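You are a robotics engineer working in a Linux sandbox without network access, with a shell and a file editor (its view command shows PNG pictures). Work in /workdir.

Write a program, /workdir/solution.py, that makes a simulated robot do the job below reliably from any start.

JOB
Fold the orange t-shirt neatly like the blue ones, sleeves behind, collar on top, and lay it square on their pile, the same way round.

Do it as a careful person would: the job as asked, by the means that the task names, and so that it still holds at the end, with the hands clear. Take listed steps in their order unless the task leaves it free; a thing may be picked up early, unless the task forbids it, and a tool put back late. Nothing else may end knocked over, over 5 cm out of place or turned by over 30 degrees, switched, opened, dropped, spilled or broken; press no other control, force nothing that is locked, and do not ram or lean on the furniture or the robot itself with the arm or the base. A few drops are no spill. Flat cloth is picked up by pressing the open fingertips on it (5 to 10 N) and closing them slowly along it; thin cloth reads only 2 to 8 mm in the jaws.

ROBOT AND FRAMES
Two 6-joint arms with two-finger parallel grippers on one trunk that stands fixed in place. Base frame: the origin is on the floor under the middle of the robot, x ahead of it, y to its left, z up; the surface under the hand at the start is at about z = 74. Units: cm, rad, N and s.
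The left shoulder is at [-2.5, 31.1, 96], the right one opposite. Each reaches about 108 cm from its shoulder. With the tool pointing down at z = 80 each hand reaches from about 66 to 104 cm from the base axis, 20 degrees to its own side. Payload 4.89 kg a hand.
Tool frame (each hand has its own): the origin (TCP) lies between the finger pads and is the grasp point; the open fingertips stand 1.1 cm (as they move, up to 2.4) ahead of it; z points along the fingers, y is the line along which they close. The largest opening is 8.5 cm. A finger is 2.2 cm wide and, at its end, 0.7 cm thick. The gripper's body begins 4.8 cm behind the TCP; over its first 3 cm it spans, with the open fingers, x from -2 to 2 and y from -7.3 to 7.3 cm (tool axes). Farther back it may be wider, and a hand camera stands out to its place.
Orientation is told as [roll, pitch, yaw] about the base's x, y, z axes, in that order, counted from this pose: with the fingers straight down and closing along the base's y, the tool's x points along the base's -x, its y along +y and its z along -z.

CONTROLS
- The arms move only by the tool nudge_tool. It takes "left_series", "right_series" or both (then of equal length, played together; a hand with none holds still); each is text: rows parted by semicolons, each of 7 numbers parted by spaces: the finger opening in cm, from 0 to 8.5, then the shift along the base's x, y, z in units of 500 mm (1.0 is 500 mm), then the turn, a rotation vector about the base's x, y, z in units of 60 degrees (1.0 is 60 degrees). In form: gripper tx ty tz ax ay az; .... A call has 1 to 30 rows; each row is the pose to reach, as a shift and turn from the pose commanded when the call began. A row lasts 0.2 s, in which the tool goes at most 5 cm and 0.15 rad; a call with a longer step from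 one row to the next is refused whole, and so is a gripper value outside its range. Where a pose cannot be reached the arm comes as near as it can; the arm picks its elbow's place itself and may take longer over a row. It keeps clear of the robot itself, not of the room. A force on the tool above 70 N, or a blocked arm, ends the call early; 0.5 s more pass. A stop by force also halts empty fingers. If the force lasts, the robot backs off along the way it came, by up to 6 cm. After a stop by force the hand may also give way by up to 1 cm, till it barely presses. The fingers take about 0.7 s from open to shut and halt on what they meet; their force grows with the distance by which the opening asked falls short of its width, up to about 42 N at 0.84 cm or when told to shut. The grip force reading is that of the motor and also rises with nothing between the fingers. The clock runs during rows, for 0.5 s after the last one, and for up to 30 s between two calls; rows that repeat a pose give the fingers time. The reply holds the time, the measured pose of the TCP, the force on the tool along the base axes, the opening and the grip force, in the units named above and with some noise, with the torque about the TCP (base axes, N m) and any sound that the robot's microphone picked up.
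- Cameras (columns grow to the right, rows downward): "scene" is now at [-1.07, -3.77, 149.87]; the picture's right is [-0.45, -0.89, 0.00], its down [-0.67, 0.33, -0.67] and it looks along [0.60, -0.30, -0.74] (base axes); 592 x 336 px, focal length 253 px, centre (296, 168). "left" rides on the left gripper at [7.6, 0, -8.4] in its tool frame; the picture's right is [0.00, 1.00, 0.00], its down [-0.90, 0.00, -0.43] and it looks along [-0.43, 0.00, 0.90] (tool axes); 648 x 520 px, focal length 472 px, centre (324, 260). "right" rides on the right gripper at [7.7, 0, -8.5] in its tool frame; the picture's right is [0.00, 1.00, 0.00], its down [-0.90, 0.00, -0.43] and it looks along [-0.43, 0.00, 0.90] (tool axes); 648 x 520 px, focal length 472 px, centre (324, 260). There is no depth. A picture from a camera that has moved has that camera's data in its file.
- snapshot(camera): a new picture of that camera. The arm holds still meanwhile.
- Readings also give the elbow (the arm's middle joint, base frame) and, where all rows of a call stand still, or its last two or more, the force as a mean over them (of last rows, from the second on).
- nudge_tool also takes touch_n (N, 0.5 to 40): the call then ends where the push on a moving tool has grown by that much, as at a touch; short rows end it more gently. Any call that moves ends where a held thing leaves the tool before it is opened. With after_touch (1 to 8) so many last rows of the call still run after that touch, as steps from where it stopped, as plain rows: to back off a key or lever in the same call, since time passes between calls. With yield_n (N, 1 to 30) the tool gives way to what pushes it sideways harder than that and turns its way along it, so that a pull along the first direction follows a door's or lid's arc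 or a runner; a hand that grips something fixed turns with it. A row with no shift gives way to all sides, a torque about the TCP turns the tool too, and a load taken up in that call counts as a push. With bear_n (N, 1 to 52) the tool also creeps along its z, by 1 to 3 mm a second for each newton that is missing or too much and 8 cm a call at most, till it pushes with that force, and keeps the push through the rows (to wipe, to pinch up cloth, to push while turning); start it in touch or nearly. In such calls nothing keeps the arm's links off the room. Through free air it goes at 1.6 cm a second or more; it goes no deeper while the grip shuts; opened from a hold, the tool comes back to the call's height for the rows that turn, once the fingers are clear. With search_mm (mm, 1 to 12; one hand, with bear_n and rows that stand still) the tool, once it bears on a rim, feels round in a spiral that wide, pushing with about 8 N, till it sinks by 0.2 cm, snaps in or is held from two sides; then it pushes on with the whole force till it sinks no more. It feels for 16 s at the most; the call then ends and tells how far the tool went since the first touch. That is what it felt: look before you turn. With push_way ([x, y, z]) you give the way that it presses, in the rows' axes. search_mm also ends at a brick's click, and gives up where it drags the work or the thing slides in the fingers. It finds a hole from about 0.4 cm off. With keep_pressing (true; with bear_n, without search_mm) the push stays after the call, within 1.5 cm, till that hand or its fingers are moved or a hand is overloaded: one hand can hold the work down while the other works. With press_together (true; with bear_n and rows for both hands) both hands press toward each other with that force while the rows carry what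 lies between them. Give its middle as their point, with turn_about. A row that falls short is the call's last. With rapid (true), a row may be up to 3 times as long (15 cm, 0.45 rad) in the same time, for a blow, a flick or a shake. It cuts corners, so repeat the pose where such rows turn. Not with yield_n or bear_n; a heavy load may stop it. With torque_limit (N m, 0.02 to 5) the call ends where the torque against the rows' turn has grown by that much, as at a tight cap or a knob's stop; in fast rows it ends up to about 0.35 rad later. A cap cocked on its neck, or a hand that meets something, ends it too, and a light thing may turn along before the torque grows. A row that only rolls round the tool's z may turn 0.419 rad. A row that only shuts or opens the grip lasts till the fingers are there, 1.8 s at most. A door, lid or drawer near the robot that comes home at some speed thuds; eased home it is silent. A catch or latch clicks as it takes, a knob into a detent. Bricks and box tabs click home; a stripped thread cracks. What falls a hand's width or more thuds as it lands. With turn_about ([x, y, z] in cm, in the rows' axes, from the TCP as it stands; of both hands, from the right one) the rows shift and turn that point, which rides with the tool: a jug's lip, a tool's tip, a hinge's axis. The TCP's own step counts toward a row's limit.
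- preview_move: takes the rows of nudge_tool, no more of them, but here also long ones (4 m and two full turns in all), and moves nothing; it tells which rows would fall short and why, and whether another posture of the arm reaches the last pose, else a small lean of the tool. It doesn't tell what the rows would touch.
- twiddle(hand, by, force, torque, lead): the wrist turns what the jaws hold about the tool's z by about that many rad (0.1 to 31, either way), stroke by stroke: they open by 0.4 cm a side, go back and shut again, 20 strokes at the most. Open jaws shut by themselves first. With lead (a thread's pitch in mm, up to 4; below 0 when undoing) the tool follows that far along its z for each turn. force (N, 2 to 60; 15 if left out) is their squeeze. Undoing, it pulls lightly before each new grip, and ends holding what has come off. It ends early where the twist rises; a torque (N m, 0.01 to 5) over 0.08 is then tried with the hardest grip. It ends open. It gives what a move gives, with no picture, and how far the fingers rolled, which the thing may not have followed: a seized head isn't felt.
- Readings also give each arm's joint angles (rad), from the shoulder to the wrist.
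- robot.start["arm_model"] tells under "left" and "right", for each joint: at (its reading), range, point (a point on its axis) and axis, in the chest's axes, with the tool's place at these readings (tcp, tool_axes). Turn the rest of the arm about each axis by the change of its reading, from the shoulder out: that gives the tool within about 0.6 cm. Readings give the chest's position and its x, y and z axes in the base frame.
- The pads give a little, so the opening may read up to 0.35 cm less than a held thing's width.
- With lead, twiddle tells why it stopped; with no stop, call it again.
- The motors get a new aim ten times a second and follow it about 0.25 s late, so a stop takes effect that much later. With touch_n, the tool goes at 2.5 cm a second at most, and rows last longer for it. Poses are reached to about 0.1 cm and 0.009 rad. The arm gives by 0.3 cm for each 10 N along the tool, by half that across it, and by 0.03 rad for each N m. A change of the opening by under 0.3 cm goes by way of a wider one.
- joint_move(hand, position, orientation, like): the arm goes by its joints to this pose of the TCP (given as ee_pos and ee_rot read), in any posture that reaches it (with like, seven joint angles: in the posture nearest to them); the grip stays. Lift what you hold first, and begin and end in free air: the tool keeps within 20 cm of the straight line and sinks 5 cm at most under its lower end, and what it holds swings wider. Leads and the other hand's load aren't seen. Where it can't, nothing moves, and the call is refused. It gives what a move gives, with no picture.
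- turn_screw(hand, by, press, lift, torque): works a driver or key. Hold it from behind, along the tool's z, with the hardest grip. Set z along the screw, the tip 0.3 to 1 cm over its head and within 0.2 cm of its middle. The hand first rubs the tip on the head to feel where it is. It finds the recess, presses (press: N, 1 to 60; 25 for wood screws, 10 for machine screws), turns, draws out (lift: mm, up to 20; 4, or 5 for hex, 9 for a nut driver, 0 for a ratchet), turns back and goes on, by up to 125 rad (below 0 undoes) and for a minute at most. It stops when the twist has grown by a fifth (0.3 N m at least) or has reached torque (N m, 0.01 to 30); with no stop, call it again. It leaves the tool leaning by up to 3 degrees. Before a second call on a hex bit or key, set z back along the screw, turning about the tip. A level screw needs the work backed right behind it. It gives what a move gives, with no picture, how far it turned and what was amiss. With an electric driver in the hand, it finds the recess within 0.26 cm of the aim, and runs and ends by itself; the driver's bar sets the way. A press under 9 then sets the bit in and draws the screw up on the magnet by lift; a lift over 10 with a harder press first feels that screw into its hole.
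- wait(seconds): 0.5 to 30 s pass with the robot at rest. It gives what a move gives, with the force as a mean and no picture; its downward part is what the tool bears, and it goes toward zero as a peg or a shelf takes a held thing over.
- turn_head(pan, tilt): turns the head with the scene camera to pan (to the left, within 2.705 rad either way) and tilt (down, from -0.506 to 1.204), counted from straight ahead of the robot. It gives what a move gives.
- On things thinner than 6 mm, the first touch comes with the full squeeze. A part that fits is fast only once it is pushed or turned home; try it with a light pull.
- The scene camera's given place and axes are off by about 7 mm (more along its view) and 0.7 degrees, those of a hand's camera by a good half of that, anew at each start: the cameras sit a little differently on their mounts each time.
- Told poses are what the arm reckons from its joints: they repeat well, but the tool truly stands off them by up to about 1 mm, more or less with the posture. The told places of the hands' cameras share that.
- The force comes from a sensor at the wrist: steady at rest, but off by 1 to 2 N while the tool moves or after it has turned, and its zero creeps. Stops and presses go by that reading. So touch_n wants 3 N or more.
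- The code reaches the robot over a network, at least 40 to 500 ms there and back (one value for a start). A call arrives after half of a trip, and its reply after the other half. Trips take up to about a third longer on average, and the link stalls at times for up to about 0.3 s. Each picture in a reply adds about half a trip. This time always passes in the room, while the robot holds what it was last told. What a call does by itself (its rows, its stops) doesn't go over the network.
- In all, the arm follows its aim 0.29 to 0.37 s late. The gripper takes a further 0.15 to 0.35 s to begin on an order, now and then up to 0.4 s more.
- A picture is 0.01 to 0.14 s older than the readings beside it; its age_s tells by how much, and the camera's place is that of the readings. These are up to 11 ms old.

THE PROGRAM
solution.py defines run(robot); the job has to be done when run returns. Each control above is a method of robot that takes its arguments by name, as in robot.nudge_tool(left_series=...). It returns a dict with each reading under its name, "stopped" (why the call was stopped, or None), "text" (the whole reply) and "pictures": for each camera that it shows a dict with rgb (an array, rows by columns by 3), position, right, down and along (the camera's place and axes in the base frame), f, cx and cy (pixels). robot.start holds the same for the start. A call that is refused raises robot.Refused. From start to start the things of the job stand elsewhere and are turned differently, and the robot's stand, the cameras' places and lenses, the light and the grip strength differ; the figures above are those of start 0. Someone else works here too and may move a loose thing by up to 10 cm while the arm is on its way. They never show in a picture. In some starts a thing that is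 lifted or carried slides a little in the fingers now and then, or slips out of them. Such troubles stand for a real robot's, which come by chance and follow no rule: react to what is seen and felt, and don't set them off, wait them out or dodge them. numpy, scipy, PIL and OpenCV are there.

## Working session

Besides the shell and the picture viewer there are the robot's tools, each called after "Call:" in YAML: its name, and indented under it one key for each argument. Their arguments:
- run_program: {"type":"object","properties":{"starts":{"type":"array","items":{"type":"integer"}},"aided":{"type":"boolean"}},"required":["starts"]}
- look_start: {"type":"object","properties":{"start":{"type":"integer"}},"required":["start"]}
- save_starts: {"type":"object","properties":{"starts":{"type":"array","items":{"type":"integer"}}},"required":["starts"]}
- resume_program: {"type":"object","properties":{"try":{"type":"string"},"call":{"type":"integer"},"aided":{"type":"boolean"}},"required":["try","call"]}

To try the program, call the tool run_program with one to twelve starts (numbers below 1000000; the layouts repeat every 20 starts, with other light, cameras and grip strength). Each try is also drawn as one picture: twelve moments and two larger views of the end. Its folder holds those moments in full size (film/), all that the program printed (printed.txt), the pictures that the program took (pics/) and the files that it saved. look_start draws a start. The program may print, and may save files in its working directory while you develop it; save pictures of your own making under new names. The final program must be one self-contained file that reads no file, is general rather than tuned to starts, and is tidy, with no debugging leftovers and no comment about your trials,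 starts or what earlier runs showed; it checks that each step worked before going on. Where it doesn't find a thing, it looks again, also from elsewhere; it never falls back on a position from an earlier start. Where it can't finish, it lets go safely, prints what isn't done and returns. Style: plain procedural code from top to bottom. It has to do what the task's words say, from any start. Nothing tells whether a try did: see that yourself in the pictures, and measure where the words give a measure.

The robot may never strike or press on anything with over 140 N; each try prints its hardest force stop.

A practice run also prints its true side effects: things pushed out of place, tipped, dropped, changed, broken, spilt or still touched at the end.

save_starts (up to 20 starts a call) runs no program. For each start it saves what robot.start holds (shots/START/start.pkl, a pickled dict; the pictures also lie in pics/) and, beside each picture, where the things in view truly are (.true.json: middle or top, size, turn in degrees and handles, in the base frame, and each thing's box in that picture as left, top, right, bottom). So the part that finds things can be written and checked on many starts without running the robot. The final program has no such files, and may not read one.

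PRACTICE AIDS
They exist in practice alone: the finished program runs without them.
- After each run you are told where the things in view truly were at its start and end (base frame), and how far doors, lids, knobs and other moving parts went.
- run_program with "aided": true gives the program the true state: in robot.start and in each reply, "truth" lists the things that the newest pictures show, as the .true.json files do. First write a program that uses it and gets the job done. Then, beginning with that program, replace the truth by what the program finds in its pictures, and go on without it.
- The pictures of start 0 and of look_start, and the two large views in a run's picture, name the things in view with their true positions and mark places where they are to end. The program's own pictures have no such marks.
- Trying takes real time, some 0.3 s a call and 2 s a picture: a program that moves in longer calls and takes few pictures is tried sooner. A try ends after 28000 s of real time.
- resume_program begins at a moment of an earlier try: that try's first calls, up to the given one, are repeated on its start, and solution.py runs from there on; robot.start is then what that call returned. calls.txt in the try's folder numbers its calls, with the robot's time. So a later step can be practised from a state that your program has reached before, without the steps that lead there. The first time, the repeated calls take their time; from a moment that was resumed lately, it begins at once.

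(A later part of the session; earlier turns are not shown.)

Call:
run_program:
  starts: [0,1,2,3,4,5,6,7,9,12,16,19]
  aided: true

```text
start 0: the program crashed; ended at 146 s after 45 calls; force stops 0; side effects: work tee is still touched; picture: runs/010_start0/film.png
truly, at the start (base frame, cm): orange t-shirt middle [54.3, -30.1, 78.4], its own corners (two of the hem, then the upper outer ends) [[44.9, -29.7, 74.4], [55.6, -28.4, 74.2], [44.6, -41.8, 75.2], [48.3, -23.3, 74.1]], the middle of its top edge [64.9, -34.8, 74.4], 12% lying open; green rag middle [67.7, 2.6, 76.1], its own corners [[68.2, 8.7, 74.2], [59.5, 5.1, 74.2], [75.1, 4.7, 76.4], [77.9, 3.9, 74.1]], 24% lying open
truly, at the end (base frame, cm): orange t-shirt middle [53.9, -18.5, 76.0], its own corners (two of the hem, then the upper outer ends) [[46.1, -20.7, 75.8], [43.5, -42.4, 76.3], [38.2, -15.4, 74.1], [57.1, -11.8, 74.4]], the middle of its top edge [51.6, -2.6, 76.9], 30% lying open; green rag middle [67.7, 2.6, 76.1], its own corners [[68.2, 8.8, 74.2], [59.4, 5.2, 74.2], [76.1, 4.2, 76.4], [77.9, 3.9, 74.1]], 24% lying open
Traceback (most recent call last):
  File "solution.py", line 533, in run
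    let_go(dict(zip(HANDS, outs)))
    ~~~~~~^^^^^^^^^^^^^^^^^^^^^^^^
  File "solution.py", line 212, in let_go
    travel({hand: [shifted(hand, np.r_[out * way(angle), up], opening) for out, up in steps]
    ~~~~~~^^^^^^^^^^^^^^^^^^^^^^^^^^^^^^^^^^^^^^^^^^^^^^^^^^^^^^^^^^^^^^^^^^^^^^^^^^^^^^^^^^
  File "solution.py", line 166, in travel
    raise Trouble(f"the {hand} hand fell short")
<run_path>.Trouble: the left hand fell short

start 1: the program ran to its end; ended at 156 s after 56 calls; force stops 0; side effects: none; picture: runs/010_start1/film.png
truly, at the start (base frame, cm): orange t-shirt middle [49.5, -25.3, 78.4], its own corners (two of the hem, then the upper outer ends) [[40.5, -22.5, 74.4], [51.2, -23.9, 74.2], [37.2, -34.1, 75.2], [45.4, -17.1, 74.1]], the middle of its top edge [58.5, -32.5, 74.4], 12% lying open; folded blue t-shirt middle [51.0, -82.7, 76.9], turned -86.0 degrees; green rag middle [67.7, 7.6, 76.1], its own corners [[68.1, 13.7, 74.2], [59.5, 10.1, 74.2], [75.1, 9.7, 76.4], [77.9, 8.9, 74.1]], 24% lying open; folded blue t-shirt middle [52.6, -81.7, 74.9], turned -88.0 degrees
truly, at the end (base frame, cm): orange t-shirt middle [58.2, -88.1, 79.2], its own corners (two of the hem, then the upper outer ends) [[61.6, -78.2, 81.0], [46.9, -80.0, 78.1], [64.3, -77.2, 78.0], [62.9, -83.3, 78.4]], the middle of its top edge [72.1, -84.8, 74.2], 24% lying open; folded blue t-shirt middle [47.7, -83.6, 76.9], turned -96.0 degrees; rusty roadside barrier middle [65.5, 36.3, 75.2], turned -86.0 degrees

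start 2: the program ran to its end; ended at 182 s after 56 calls; force stops 0; side effects: none; picture: runs/010_start2/film.png
truly, at the start (base frame, cm): orange t-shirt middle [59.8, -34.8, 78.4], its own corners (two of the hem, then the upper outer ends) [[50.4, -35.8, 74.5], [60.9, -32.8, 74.2], [52.0, -47.8, 75.2], [52.8, -28.9, 74.1]], the middle of its top edge [71.0, -37.8, 74.4], 12% lying open; folded blue t-shirt middle [58.1, -85.6, 76.9], turned -94.0 degrees; folded blue t-shirt middle [59.8, -85.8, 74.9], turned -96.0 degrees; green rag middle [72.7, 2.6, 76.1], its own corners [[73.2, 8.6, 74.2], [64.5, 5.1, 74.2], [80.2, 4.7, 76.4], [82.9, 3.8, 74.1]], 24% lying open
truly, at the end (base frame, cm): orange t-shirt middle [57.4, -95.0, 79.7], its own corners (two of the hem, then the upper outer ends) [[64.6, -94.0, 81.9], [61.6, -97.8, 79.7], [66.7, -91.8, 78.4], [62.2, -103.0, 80.5]], the middle of its top edge [69.4, -106.9, 77.0], 21% lying open; folded blue t-shirt middle [50.9, -85.1, 76.9], turned -117.0 degrees

start 3: the program crashed; ended at 70 s after 24 calls; force stops 1, the hardest at 70 N; side effects: work tee is still touched; picture: runs/010_start3/film.png
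truly, at the start (base frame, cm): orange t-shirt middle [52.2, -22.6, 78.4], its own corners (two of the hem, then the upper outer ends) [[42.8, -21.7, 74.4], [53.6, -20.9, 74.2], [42.0, -33.8, 75.2], [46.5, -15.5, 74.1]], the middle of its top edge [62.5, -27.8, 74.4], 12% lying open; green rag middle [62.7, 7.6, 76.1], its own corners [[63.1, 13.7, 74.2], [54.5, 10.1, 74.2], [70.1, 9.7, 76.4], [72.9, 8.9, 74.1]], 24% lying open; folded blue t-shirt middle [48.7, -83.6, 76.9], turned -93.0 degrees; folded blue t-shirt middle [50.4, -83.7, 74.9], turned -96.0 degrees
truly, at the end (base frame, cm): orange t-shirt middle [71.4, -20.8, 78.1], its own corners (two of the hem, then the upper outer ends) [[42.1, -8.8, 74.2], [54.1, -43.6, 74.2], [78.4, -43.6, 75.2], [80.6, 6.0, 83.4]], the middle of its top edge [78.6, -12.6, 86.7], 58% lying open; green rag middle [62.7, 7.6, 76.1], its own corners [[63.1, 13.7, 74.2], [54.5, 10.1, 74.2], [70.1, 9.7, 76.4], [72.9, 8.9, 74.1]], 24% lying open
Traceback (most recent call last):
  File "solution.py", line 489, in run
    travel({"right": [shifted("right", [-0.3, 0, 0], 8.5), shifted("right", [-0.6, 0, 0]), shifted("right", [-1, 0, 1]), shifted("right", [-2, 0, 5]), pose("right", (x + 3, y - 15), 42, 0)]})
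    ~~~~~~^^^^^^^^^^^^^^^^^^^^^^^^^^^^^^^^^^^^^^^^^^^^^^^^^^^^^^^^^^^^^^^^^^^^^^^^^^^^^^^^^^^^^^^^^^^^^^^^^^^^^^^^^^^^^^^^^^^^^^^^^^^^^^^^^^^^^^^^^^^^^^^^^^^^^^^^^^^^^^^^^^^^^^^^^^^^^^^^^^^^^
  File "solution.py", line 163, in travel
    play({hand: poses[1:] + poses[-1:] * rest for hand, poses in rows.items()}, **options)
    ~~~~^^^^^^^^^^^^^^^^^^^^^^^^^^^^^^^^^^^^^^^^^^^^^^^^^^^^^^^^^^^^^^^^^^^^^^^^^^^^^^^^^^
  File "solution.py", line 145, in play
    raise Trouble(stopped)
<run_path>.Trouble: stopped in row 6 (right hand): the force on the tool passed its limit at 70 N (the readings are from after the stop); the commanded pose is now the measured one

start 4: the program crashed; ended at 66 s after 22 calls; force stops 0; side effects: work tee is still touched; picture: runs/010_start4/film.png
truly, at the start (base frame, cm): orange t-shirt middle [47.0, -30.1, 78.4], its own corners (two of the hem, then the upper outer ends) [[37.7, -31.8, 74.4], [47.9, -28.1, 74.2], [40.1, -43.7, 75.2], [39.6, -24.8, 74.1]], the middle of its top edge [58.3, -32.3, 74.4], 12% lying open; green rag middle [57.7, 7.6, 76.1], its own corners [[58.1, 13.7, 74.2], [49.5, 10.1, 74.2], [65.1, 9.7, 76.4], [67.9, 8.9, 74.1]], 24% lying open
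truly, at the end (base frame, cm): orange t-shirt middle [67.3, -25.4, 87.7], its own corners (two of the hem, then the upper outer ends) [[45.2, -11.4, 74.1], [52.0, -44.8, 74.2], [72.9, -50.1, 101.1], [72.1, -0.6, 87.0]], the middle of its top edge [70.7, -21.5, 105.0], 40% lying open; green rag middle [57.7, 7.6, 76.1], its own corners [[58.1, 13.7, 74.2], [49.5, 10.1, 74.2], [65.1, 9.7, 76.4], [67.9, 8.9, 74.1]], 24% lying open
Traceback (most recent call last):
  File "solution.py", line 488, in run
    together(both(x + 45, 24), step=3.5); log('semi'); peek()
    ~~~~~~~~^^^^^^^^^^^^^^^^^^^^^^^^^^^^
  File "solution.py", line 390, in together
    travel({hand: [station[hand] for station in stations] for hand in HANDS}, **options)
    ~~~~~~^^^^^^^^^^^^^^^^^^^^^^^^^^^^^^^^^^^^^^^^^^^^^^^^^^^^^^^^^^^^^^^^^^^^^^^^^^^^^^
  File "solution.py", line 163, in travel
    play({hand: poses[1:] + poses[-1:] * rest for hand, poses in rows.items()}, **options)
    ~~~~^^^^^^^^^^^^^^^^^^^^^^^^^^^^^^^^^^^^^^^^^^^^^^^^^^^^^^^^^^^^^^^^^^^^^^^^^^^^^^^^^^
  File "solution.py", line 145, in play
    raise Trouble(stopped)
<run_path>.Trouble: stopped in row 17 (right hand): the arm was blocked (hand on something outside); the commanded pose is now the measured one

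start 5: the program ran to its end; ended at 163 s after 56 calls; force stops 0; side effects: none; picture: runs/010_start5/film.png
truly, at the start (base frame, cm): orange t-shirt middle [54.7, -27.7, 78.4], its own corners (two of the hem, then the upper outer ends) [[45.3, -27.3, 74.4], [56.0, -26.0, 74.2], [45.0, -39.4, 75.2], [48.7, -20.9, 74.1]], the middle of its top edge [65.3, -32.4, 74.4], 12% lying open; folded blue t-shirt middle [53.6, -69.4, 76.9], turned -100.0 degrees; folded blue t-shirt middle [55.1, -69.2, 74.9], turned -102.0 degrees; green rag middle [67.7, 12.6, 76.1], its own corners [[68.1, 18.7, 74.2], [59.5, 15.1, 74.2], [75.1, 14.7, 76.4], [77.9, 13.9, 74.1]], 24% lying open
truly, at the end (base frame, cm): orange t-shirt middle [59.6, -79.2, 78.6], its own corners (two of the hem, then the upper outer ends) [[65.3, -67.0, 78.1], [49.2, -74.8, 79.3], [68.4, -71.0, 75.9], [60.4, -76.5, 78.7]], the middle of its top edge [76.0, -77.7, 74.2], 24% lying open; folded blue t-shirt middle [47.4, -69.5, 76.9], turned -117.0 degrees; green rag middle [67.7, 12.6, 76.1], its own corners [[68.1, 18.7, 74.2], [59.5, 15.1, 74.2], [75.1, 14.7, 76.4], [77.9, 13.9, 74.1]], 24% lying open

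start 6: the program ran to its end; ended at 166 s after 56 calls; force stops 0; side effects: none; picture: runs/010_start6/film.png
truly, at the start (base frame, cm): orange t-shirt middle [57.8, -27.4, 78.4], its own corners (two of the hem, then the upper outer ends) [[48.5, -25.7, 74.4], [59.3, -25.8, 74.2], [46.6, -37.7, 75.2], [52.8, -19.8, 74.1]], the middle of its top edge [67.6, -33.4, 74.4], 12% lying open; green rag middle [72.7, 7.6, 76.1], its own corners [[73.1, 13.7, 74.2], [64.5, 10.1, 74.2], [80.1, 9.7, 76.4], [82.9, 8.9, 74.1]], 24% lying open
truly, at the end (base frame, cm): orange t-shirt middle [64.2, -88.7, 79.2], its own corners (two of the hem, then the upper outer ends) [[72.0, -78.9, 79.5], [52.2, -80.7, 79.3], [70.3, -74.8, 78.0], [69.8, -89.0, 78.3]], the middle of its top edge [79.1, -90.0, 76.1], 25% lying open; folded blue t-shirt middle [58.8, -81.6, 76.9], turned -102.0 degrees

start 7: the program ran to its end; ended at 173 s after 56 calls; force stops 0; side effects: none; picture: runs/010_start7/film.png
truly, at the start (base frame, cm): orange t-shirt middle [60.4, -31.0, 78.4], its own corners (two of the hem, then the upper outer ends) [[51.1, -32.7, 74.4], [61.2, -29.0, 74.2], [53.6, -44.6, 75.2], [53.0, -25.7, 74.1]], the middle of its top edge [71.7, -33.2, 74.4], 12% lying open; folded blue t-shirt middle [52.7, -82.2, 76.9], turned -99.0 degrees; folded blue t-shirt middle [54.3, -82.1, 74.9], turned -102.0 degrees; green rag middle [67.7, 7.6, 76.1], its own corners [[68.1, 13.7, 74.2], [59.5, 10.1, 74.2], [75.1, 9.7, 76.4], [77.9, 8.9, 74.1]], 24% lying open
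truly, at the end (base frame, cm): orange t-shirt middle [54.6, -89.5, 79.3], its own corners (two of the hem, then the upper outer ends) [[55.3, -78.4, 78.9], [52.9, -77.1, 80.7], [64.9, -78.2, 78.2], [57.5, -91.9, 78.4]], the middle of its top edge [68.6, -94.8, 78.3], 23% lying open; folded blue t-shirt middle [52.7, -82.2, 76.9], turned -100.0 degrees; rusty roadside barrier middle [65.5, 36.3, 75.2], turned -86.0 degrees

start 9: the program crashed; ended at 31 s after 10 calls; force stops 0; side effects: work tee is still touched; picture: runs/010_start9/film.png
truly, at the start (base frame, cm): orange t-shirt middle [56.2, -40.0, 78.4], its own corners (two of the hem, then the upper outer ends) [[47.0, -38.2, 74.4], [57.8, -38.4, 74.2], [45.0, -50.2, 75.2], [51.3, -32.3, 74.1]], the middle of its top edge [66.0, -46.1, 74.4], 12% lying open; green rag middle [67.7, -7.4, 76.1], its own corners [[68.2, -1.3, 74.2], [59.5, -4.9, 74.2], [75.2, -5.3, 76.4], [77.9, -6.1, 74.1]], 24% lying open
truly, at the end (base frame, cm): orange t-shirt middle [59.1, -66.5, 102.5], its own corners (two of the hem, then the upper outer ends) [[51.4, -65.6, 93.0], [54.6, -65.5, 112.4], [51.8, -65.1, 120.2], [60.8, -60.9, 74.1]], the middle of its top edge [49.7, -66.3, 99.4], 8% lying open
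Traceback (most recent call last):
  File "solution.py", line 475, in run
    open_out(room, heap)
    ~~~~~~~~^^^^^^^^^^^^
  File "solution.py", line 406, in open_out
    pinch({"left": (tip + 4 * way(inward), inward + 90, -80)}, opening=6, surface=0.2, even=True); log('pinch 2', tip, inward)
    ~~~~~^^^^^^^^^^^^^^^^^^^^^^^^^^^^^^^^^^^^^^^^^^^^^^^^^^^^^^^^^^^^^^^^^^^^^^^^^^^^^^^^^^^^^^^^
  File "solution.py", line 184, in pinch
    travel(ways)
    ~~~~~~^^^^^^
  File "solution.py", line 166, in travel
    raise Trouble(f"the {hand} hand fell short")
<run_path>.Trouble: the left hand fell short

start 12: the program crashed; ended at 140 s after 45 calls; force stops 0; side effects: work tee is still touched; picture: runs/010_start12/film.png
truly, at the start (base frame, cm): orange t-shirt middle [55.7, -36.8, 78.4], its own corners (two of the hem, then the upper outer ends) [[46.3, -35.6, 74.4], [57.1, -35.2, 74.2], [45.1, -47.7, 75.2], [50.3, -29.5, 74.1]], the middle of its top edge [65.8, -42.3, 74.4], 12% lying open; green rag middle [67.7, 2.6, 76.1], its own corners [[68.2, 8.7, 74.2], [59.5, 5.1, 74.2], [75.1, 4.7, 76.4], [77.9, 3.9, 74.1]], 24% lying open
truly, at the end (base frame, cm): orange t-shirt middle [61.7, -21.4, 75.7], its own corners (two of the hem, then the upper outer ends) [[51.9, -12.8, 77.5], [42.2, -35.9, 76.9], [49.7, -11.6, 74.2], [68.2, -14.8, 74.5]], the middle of its top edge [66.3, -10.4, 76.2], 28% lying open; green rag middle [67.7, 2.6, 76.1], its own corners [[68.2, 8.7, 74.2], [59.5, 5.1, 74.2], [75.1, 4.7, 76.4], [77.9, 3.9, 74.1]], 24% lying open; rusty roadside barrier middle [65.5, 31.3, 75.2], turned -86.0 degrees
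Traceback (most recent call last):
  File "solution.py", line 533, in run
    let_go(dict(zip(HANDS, outs)))
    ~~~~~~^^^^^^^^^^^^^^^^^^^^^^^^
  File "solution.py", line 212, in let_go
    travel({hand: [shifted(hand, np.r_[out * way(angle), up], opening) for out, up in steps]
    ~~~~~~^^^^^^^^^^^^^^^^^^^^^^^^^^^^^^^^^^^^^^^^^^^^^^^^^^^^^^^^^^^^^^^^^^^^^^^^^^^^^^^^^^
  File "solution.py", line 166, in travel
    raise Trouble(f"the {hand} hand fell short")
<run_path>.Trouble: the left hand fell short

start 16: the program crashed; ended at 74 s after 24 calls; force stops 1, the hardest at 70 N; side effects: work tee is still touched; picture: runs/010_start16/film.png
truly, at the start (base frame, cm): orange t-shirt middle [47.7, -31.2, 78.4], its own corners (two of the hem, then the upper outer ends) [[38.2, -31.6, 74.4], [48.8, -29.3, 74.2], [39.1, -43.7, 75.2], [41.1, -24.9, 74.1]], the middle of its top edge [58.6, -34.9, 74.4], 12% lying open; green rag middle [62.7, 7.6, 76.1], its own corners [[63.1, 13.7, 74.2], [54.5, 10.1, 74.2], [70.1, 9.7, 76.4], [72.9, 8.9, 74.1]], 24% lying open; folded blue t-shirt middle [46.3, -84.4, 76.9], turned -96.0 degrees; folded blue t-shirt middle [47.9, -84.7, 74.9], turned -99.0 degrees
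truly, at the end (base frame, cm): orange t-shirt middle [69.8, -20.5, 78.1], its own corners (two of the hem, then the upper outer ends) [[39.0, -11.0, 74.2], [51.0, -38.0, 74.2], [74.0, -40.6, 75.0], [79.0, 3.5, 81.0]], the middle of its top edge [79.0, -12.5, 88.2], 57% lying open; green rag middle [62.7, 7.6, 76.1], its own corners [[63.1, 13.7, 74.2], [54.5, 10.1, 74.2], [70.1, 9.7, 76.4], [72.9, 8.9, 74.1]], 24% lying open
Traceback (most recent call last):
  File "solution.py", line 489, in run
    travel({"right": [shifted("right", [-0.3, 0, 0], 8.5), shifted("right", [-0.6, 0, 0]), shifted("right", [-1, 0, 1]), shifted("right", [-2, 0, 5]), pose("right", (x + 3, y - 15), 42, 0)]})
    ~~~~~~^^^^^^^^^^^^^^^^^^^^^^^^^^^^^^^^^^^^^^^^^^^^^^^^^^^^^^^^^^^^^^^^^^^^^^^^^^^^^^^^^^^^^^^^^^^^^^^^^^^^^^^^^^^^^^^^^^^^^^^^^^^^^^^^^^^^^^^^^^^^^^^^^^^^^^^^^^^^^^^^^^^^^^^^^^^^^^^^^^^^^
  File "solution.py", line 163, in travel
    play({hand: poses[1:] + poses[-1:] * rest for hand, poses in rows.items()}, **options)
    ~~~~^^^^^^^^^^^^^^^^^^^^^^^^^^^^^^^^^^^^^^^^^^^^^^^^^^^^^^^^^^^^^^^^^^^^^^^^^^^^^^^^^^
  File "solution.py", line 145, in play
    raise Trouble(stopped)
<run_path>.Trouble: stopped in row 6 (right hand): the force on the tool passed its limit at 70 N (the readings are from after the stop); the commanded pose is now the measured one

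start 19: the program ran to its end; ended at 167 s after 56 calls; force stops 0; side effects: tee pile was pushed out of place; picture: runs/010_start19/film.png
truly, at the start (base frame, cm): orange t-shirt middle [60.7, -33.5, 78.4], its own corners (two of the hem, then the upper outer ends) [[51.4, -31.8, 74.4], [62.3, -31.9, 74.2], [49.6, -43.8, 75.2], [55.7, -25.9, 74.1]], the middle of its top edge [70.6, -39.5, 74.4], 12% lying open; green rag middle [77.7, 2.6, 76.1], its own corners [[78.2, 8.7, 74.2], [69.5, 5.1, 74.2], [85.1, 4.7, 76.4], [87.9, 3.9, 74.1]], 24% lying open
truly, at the end (base frame, cm): orange t-shirt middle [65.1, -92.9, 78.6], its own corners (two of the hem, then the upper outer ends) [[72.5, -87.1, 76.2], [50.9, -90.9, 80.2], [70.9, -89.2, 77.2], [73.2, -98.7, 74.5]], the middle of its top edge [76.9, -104.9, 76.3], 25% lying open; folded blue t-shirt middle [53.8, -80.7, 76.9], turned -119.0 degrees
```

```bash
cd /workdir; ls; ls runs | tail -30; ls runs/010_start1 runs/010_start1/pics; cat runs/010_start1/log.txt
```

```text
dev
pics
runs
shots
solution.py
start0
008_start19
008_start2
008_start4
008_start5
008_start8
008_start9
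009_start0
009_start1
009_start12
009_start16
009_start19
009_start2
009_start3
009_start4
009_start5
009_start6
009_start7
009_start9
010_start0
010_start1
010_start12
010_start16
010_start19
010_start2
010_start3
010_start4
010_start5
010_start6
010_start7
010_start9
runs/010_start1:
calls.txt
film
film.png
log.txt
pics
printed.txt
solution.py

runs/010_start1/pics:
000_left.json
000_left.png
000_right.json
000_right.png
000_scene.json
000_scene.png
002_right.json
002_right.png
005_right.json
005_right.png
012_left.json
012_left.png
019_scene.json
019_scene.png
024_right.json
024_right.png
031_scene.json
031_scene.png
033_right.json
033_right.png
044_left.json
044_left.png
050_right.json
050_right.png
055_scene.json
055_scene.png
057_scene.json
057_scene.png
063_right.json
063_right.png
070_scene.json
070_scene.png
073_right.json
073_right.png
1 0 90 5 40
[    8   6.7] survey         L [40.0, 24.0, 106.0] 8.51 [1.1, 1.0, 0.6] R [49.2, -81.2, 118.2] 8.51 [-0.2, -0.4, 0.8] 31.8 2.0
[  148  15.5] pinch 1        L [39.9, 24.0, 106.0] 8.51 [0.8, 1.1, 0.4] R [41.8, -33.3, 74.5] 0.79 [1.5, 0.6, 4.8]
[  407  24.5] trail          L [48.8, 1.0, 104.1] 8.51 [1.6, 2.1, 0.8] R [53.6, -53.0, 121.7] 0.79 [-0.6, -1.7, -0.9]
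[  534  31.3] pinch 2        L [54.6, -28.2, 74.2] 0.73 [2.2, 1.1, 6.1] R [53.6, -53.0, 121.7] 0.79 [-0.2, -1.5, -1.6] [53.2, -24.3] -71.4
[  785  37.5] diagonal       L [36.7, 9.0, 121.7] 0.73 [0.4, -3.4, -0.3] R [36.8, -62.8, 122.0] 0.76 [0.3, 3.0, -0.4] 70.2
[ 1047  44.8] laid           L [81.7, -9.7, 91.0] 3.99 [0.4, 0.4, 0.4] R [83.8, -63.6, 88.0] 3.96 [-0.2, -0.1, -0.1]
[ 1062  48.9] collar         L [40.0, 24.0, 106.0] 8.48 [-0.9, -1.2, -0.3] R [38.1, -36.0, 144.6] 8.51 [-0.8, -1.5, 0.0] [58.7, -50.5] -139.0 0.2 1914.1 False
[ 1160  57.5] shoulders      L [54.7, -33.5, 74.2] 0.59 [-1.2, -2.6, 7.0] R [79.8, -58.8, 74.3] 0.53 [-2.6, -4.6, 7.6]
[ 1283  62.9] hanging        L [37.0, -5.8, 137.6] 0.36 [1.0, 0.2, 0.1] R [36.9, -41.0, 142.6] 0.53 [-2.2, -3.5, -0.6]
[ 1361  67.3] semi           L [82.0, -6.0, 98.0] 0.36 [0.8, 0.3, 0.9] R [82.0, -41.2, 103.0] 0.53 [-1.4, -3.5, -0.2]
[ 1423  71.2] hem            L [82.0, -6.0, 97.9] 0.36 [0.5, 0.6, 0.1] R [40.0, -21.0, 116.1] 8.51 [-0.4, -1.0, 0.1] [40.9, -5.5] [38.6, -13.4] -16.2
[ 1517  78.8] hem pinch      L [82.0, -6.0, 98.0] 0.36 [0.8, 1.2, 0.5] R [42.1, -13.7, 74.3] 0.63 [-2.3, -6.2, 8.7] [38.6, -13.4]
[ 1637  86.1] span           L [33.9, -6.2, 129.0] 0.36 [0.0, -2.6, -0.7] R [33.8, -65.0, 128.8] 0.40 [0.1, 2.1, -0.8] 57.2
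[ 1724  91.1] face down      L [73.8, -7.0, 76.5] 0.36 [-0.5, -1.0, -0.4] R [73.8, -64.3, 76.4] 0.40 [-0.3, -0.3, -0.4]
[ 1883 101.3] hem over       L [40.1, 24.0, 106.0] 8.48 [0.7, 1.0, 0.4] R [73.7, -10.0, 77.5] 0.40 [-0.8, -1.9, 0.6]
[ 1926 107.4] half           L [40.0, 24.0, 106.0] 8.48 [0.3, 0.7, 0.4] R [38.0, -35.9, 144.5] 8.51 [-0.5, -0.9, -0.1] [76.0, -3.8] [75.4, -43.4] [73.8, -10.0]
[ 2023 116.0] edge pinch     L [74.0, -11.6, 74.9] 1.12 [1.4, 0.4, 10.0] R [73.6, -39.2, 74.3] 0.36 [1.1, -1.8, 6.4]
[ 2133 120.6] hang           L [37.7, -7.7, 126.4] 0.92 [-0.4, 0.0, -1.0] R [37.7, -36.4, 126.7] 0.33 [-0.4, 0.0, -0.4]
[ 2230 125.8] reverse        L [68.6, -7.8, 99.0] 0.92 [0.1, -0.1, -0.9] R [68.6, -36.3, 99.0] 0.33 [-0.3, -0.5, -0.3]
[ 2324 129.5] z laid         L [42.9, -7.6, 77.1] 0.96 [1.2, 1.3, 4.2] R [42.8, -36.3, 77.0] 0.33 [-0.9, -0.6, -0.5]
[ 2393 136.3] package        L [39.9, 24.0, 106.0] 8.48 [0.6, 0.9, 0.2] R [52.7, -19.0, 118.0] 8.48 [0.5, 0.3, 1.2] [52.9, -18.0] 94.8 37.7 22.1
goal [51.2, -82.7] 3.7 35.7 27.5
[ 2466 143.2] corner         L [39.9, 24.0, 106.0] 8.48 [0.8, 0.5, 0.5] R [55.5, -29.5, 74.4] 0.59 [2.3, 1.1, 5.3]
path [[56.1, -30.2], [62.3, -38.0], [66.1, -47.2], [68.8, -56.8], [70.8, -66.6], [71.8, -76.6], [70.3, -86.3], [62.5, -92.1], [52.6, -93.6], [42.6, -94.2]] [-138.4, -123.9, -105.9, -87.3, -74.4, -68.5, -63.0, -57.4, -51.4, -47.2]
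[ 2652 151.5] on pile        L [39.9, 23.9, 106.0] 8.48 [0.7, 1.1, 0.5] R [37.7, -94.5, 79.9] 0.53 [1.0, -1.1, 0.1]
[ 2691 155.9] end            L [39.9, 24.0, 106.0] 8.48 [0.8, 1.4, -0.1] R [48.2, -82.6, 118.1] 8.51 [0.0, -0.7, 1.5] [53.3, -89.6] 10.6 40.7 21.7
```

```bash
cd /workdir/dev; cat p0_head.py p1_motion.py
```

```text
"""Open a crumpled orange t-shirt, fold it like the blue ones and put it on their pile.

Lengths are in cm and angles in degrees, in the robot's base frame.
"""
import cv2
import numpy as np
from scipy.optimize import least_squares
from scipy.spatial import cKDTree
from scipy.spatial.transform import Rotation

TABLE = 74.0
HANDS = ("left", "right")
SIDE = {"left": 1, "right": -1}

# Arms: wrist centre to TCP, wrist link, sideways offset, and the usable length of the two long links.
TOOL, WRIST, OFFSET, REACH = 24.2, 10.0, 13.4, 80.0
TIP = 2.4

# Half of the flat shirt's outline as (up from the hem, out from the middle), from the neck to the hem.
HALF_SHIRT = np.array([(62.8, 0), (63.3, 4.5), (65, 7.9), (63.4, 9.5), (57.5, 21), (52.5, 29.5), (46.5, 37),
                       (36.8, 28.3), (40, 23.5), (0, 23.5), (0, 0)])

# Plan views cover this part of the base frame, with so many pixels to the cm.
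PLAN_FROM, PLAN_TO, PLAN_SCALE = np.array([10.0, -125.0]), np.array([125.0, 35.0]), 5

# The robot, its newest reading, and the finger openings last asked for.
now = {}


# ---------------------------------------------------------------- geometry

def unit(v):
    return np.asarray(v, float) / np.linalg.norm(v)


def way(angle):
    return np.array([np.cos(np.radians(angle)), np.sin(np.radians(angle))])


def heading(v):
    return np.degrees(np.arctan2(v[1], v[0]))


def wrap(angle, period=360):
    return (angle + period / 2) % period - period / 2


def axes(angle):
    """Rows: the direction at this angle and the one to its left."""
    return np.array([way(angle), way(angle + 90)])


def above(xy, height):
    return np.array([xy[0], xy[1], TABLE + height])

# ---------------------------------------------------------------- moving

class Trouble(Exception):
    """A step did not work."""


def ask(control, **arguments):
    now["reading"] = getattr(now["robot"], control)(**arguments)
    return now["reading"]


def leaning(angle, toward):
    """The turn that makes downward fingers point by this angle toward a heading."""
    return Rotation.from_rotvec(np.radians(angle) * np.r_[way(toward - 90), 0])


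def yawed(angle):
    return Rotation.from_euler("z", angle, degrees=True)


def pointing(turn):
    return turn.apply([0, 0, -1])


def pose_of(hand):
    """A pose is the place of the closed fingertips, the hand's turn from fingers down, and its opening."""
    turn = Rotation.from_euler("xyz", now["reading"][hand + "_ee_rot"])
    return np.array(now["reading"][hand + "_ee_pos"]) + TIP * pointing(turn), turn, now["opening"][hand]


def tip_of(hand):
    return pose_of(hand)[0]


def arm_heading(hand, point):
    out = point[:2] - now["base"][hand][:2]
    return heading(out) + SIDE[hand] * np.degrees(np.arcsin(OFFSET / max(np.linalg.norm(out), OFFSET)))


def extension(hand, tip, along):
    """How far the two long links must span to put the fingertips there, pointing along this way."""
    wrist = tip - (TOOL + TIP) * along
    normal = np.r_[way(arm_heading(hand, wrist) + 90), 0]
    span = wrist - WRIST * unit(np.cross(along, normal)) - now["base"][hand]
    return np.linalg.norm(span - normal * (span @ normal))


def within_reach(hand, tip, turn, toward=None):
    """The turn, leaned outward by as much as the arm needs to put the fingertips there."""
    toward = arm_heading(hand, tip) if toward is None else toward
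    tried = []
    for lean in range(0, int(min(52 + 2 * (tip[2] - TABLE), 90)), 2):
        leaned = leaning(lean, toward) * turn
        tried.append((extension(hand, tip, pointing(leaned)), lean, leaned))
        if tried[-1][0] < REACH:
            break
    return min(tried)[2]


def pose(hand, xy, height, yaw, opening=None, least=0, toward=None):
    """The pose with the fingertips at a place over the table, leaning outward by at least so much."""
    tip = above(xy, height)
    toward = arm_heading(hand, tip) if toward is None else toward
    return tip, within_reach(hand, tip, leaning(least, toward) * yawed(yaw), toward), opening


def shifted(hand, by, opening=None):
    tip, turn, _ = pose_of(hand)
    return tip + by, within_reach(hand, tip + by, turn), opening


def series(first, poses):
    rows = []
    for tip, turn, opening in poses:
        shift = tip - TIP * pointing(turn) - first[0] + TIP * pointing(first[1])
        row = [opening, *(shift / 50), *((turn * first[1].inv()).as_rotvec() / np.radians(60))]
        rows.append(" ".join(f"{value:.5f}" for value in row))
    return "; ".join(rows)


def play(rows, **options):
    """Send each hand through its poses, one to a row."""
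    rows = {hand: [pose_of(hand)] + poses for hand, poses in rows.items()}
    for i in range(0, max(map(len, rows.values())) - 1, 30):
        texts = {hand + "_series": series(poses[i], poses[i + 1:i + 31]) for hand, poses in rows.items()}
        stopped = ask("nudge_tool", **texts, **options)["stopped"]
        if stopped and "touch_n" in options:
            return
        if stopped:
            raise Trouble(stopped)


def travel(ways, step=4.6, rest=0, **options):
    """Move the hands in step through their lists of poses, in straight lines."""
    rows = {hand: [pose_of(hand)] for hand in ways}
    for i in range(max(map(len, ways.values()))):
        legs = {}
        for hand, poses in ways.items():
            (tip, turn, opening), goal = rows[hand][-1], poses[min(i, len(poses) - 1)]
            legs[hand] = (tip, turn, goal[0] - tip, (goal[1] * turn.inv()).as_rotvec(),
                          opening if goal[2] is None else goal[2])
        count = max(1 + int(max(np.linalg.norm(leg[2]) / step, np.linalg.norm(leg[3]) / 0.14)) for leg in legs.values())
        for hand, (tip, turn, shift, twist, opening) in legs.items():
            rows[hand] += [(tip + part * shift, Rotation.from_rotvec(part * twist) * turn, opening)
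                           for part in np.arange(1, count + 1) / count]
    for hand in ways:
        now["opening"][hand] = rows[hand][-1][2]
    play({hand: poses[1:] + poses[-1:] * rest for hand, poses in rows.items()}, **options)
    for hand in ways:
        if not options and np.linalg.norm(tip_of(hand) - rows[hand][-1][0]) > 4:
            raise Trouble(f"the {hand} hand fell short")


def pinch(spots, opening=4.5, surface=0.0, tilt=0, even=False):
    """Press on the cloth and gather it at a spot: from both sides if even, else one finger sweeps in from the edge.

    For each hand: the spot, the heading along which the fingers close on it, and roughly the yaw wanted.
    """
    ways, rows = {}, {}
    sweep = 0 if even else opening / 2
    for hand, (spot, inward, near) in spots.items():
        yaw = near + wrap(inward + 90 - near, 180)
        outward = arm_heading(hand, spot)
        tip = above(spot - sweep * way(inward), surface + 0.6)
        turn = within_reach(hand, above(spot, -1), leaning(tilt, inward) * yawed(yaw), outward + wrap(yaw - outward, 180))
        tip[2] += 1.1 * abs(turn.apply([1, 0, 0])[2])
        high = tip - 10 * pointing(turn)
        ways[hand] = [(high, within_reach(hand, high, turn), opening), (tip + [0, 0, 1], turn, None), (tip, turn, None)]
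    travel(ways)
    for hand, (_, inward, _) in spots.items():
        tip, turn, _ = pose_of(hand)
        creep, along = turn.apply([0.2, 0, 0]), np.r_[sweep * way(inward), 0]
        parts = np.r_[np.zeros(4), np.linspace(0, 1, 10), 1, 1]
        rows[hand] = [(tip + part * along + (1 - k % 2) * creep, turn, opening * (1 - part))
                      for k, part in enumerate(parts)]
        now["opening"][hand] = 0.0
    play(rows, bear_n=7)


def check_hold(*hands):
    for hand in hands:
        if now["reading"][hand + "_width"] < 0.08:
            raise Trouble(f"the {hand} hand holds no cloth")


def stretch(most=8.0, force=4):
    """Draw the hands apart till the cloth is taut; gives the distance between them."""
    apart = unit(tip_of("left") - tip_of("right"))
    travel({hand: [shifted(hand, SIDE[hand] * most * apart)] for hand in HANDS}, step=0.5, touch_n=force)
    check_hold(*HANDS)
    return np.linalg.norm(tip_of("left") - tip_of("right"))


def let_go(outward, opening=4.0):
    """Open each hand toward the cloth's edge, given as a heading, and lift it off."""
    steps = [(0.25, 0), (1.0, 0), (1.8, 0), (2.1, 0.2), (2.3, 1.5), (2.3, 10)]
    travel({hand: [shifted(hand, np.r_[out * way(angle), up], opening) for out, up in steps]
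            for hand, angle in outward.items()})
```

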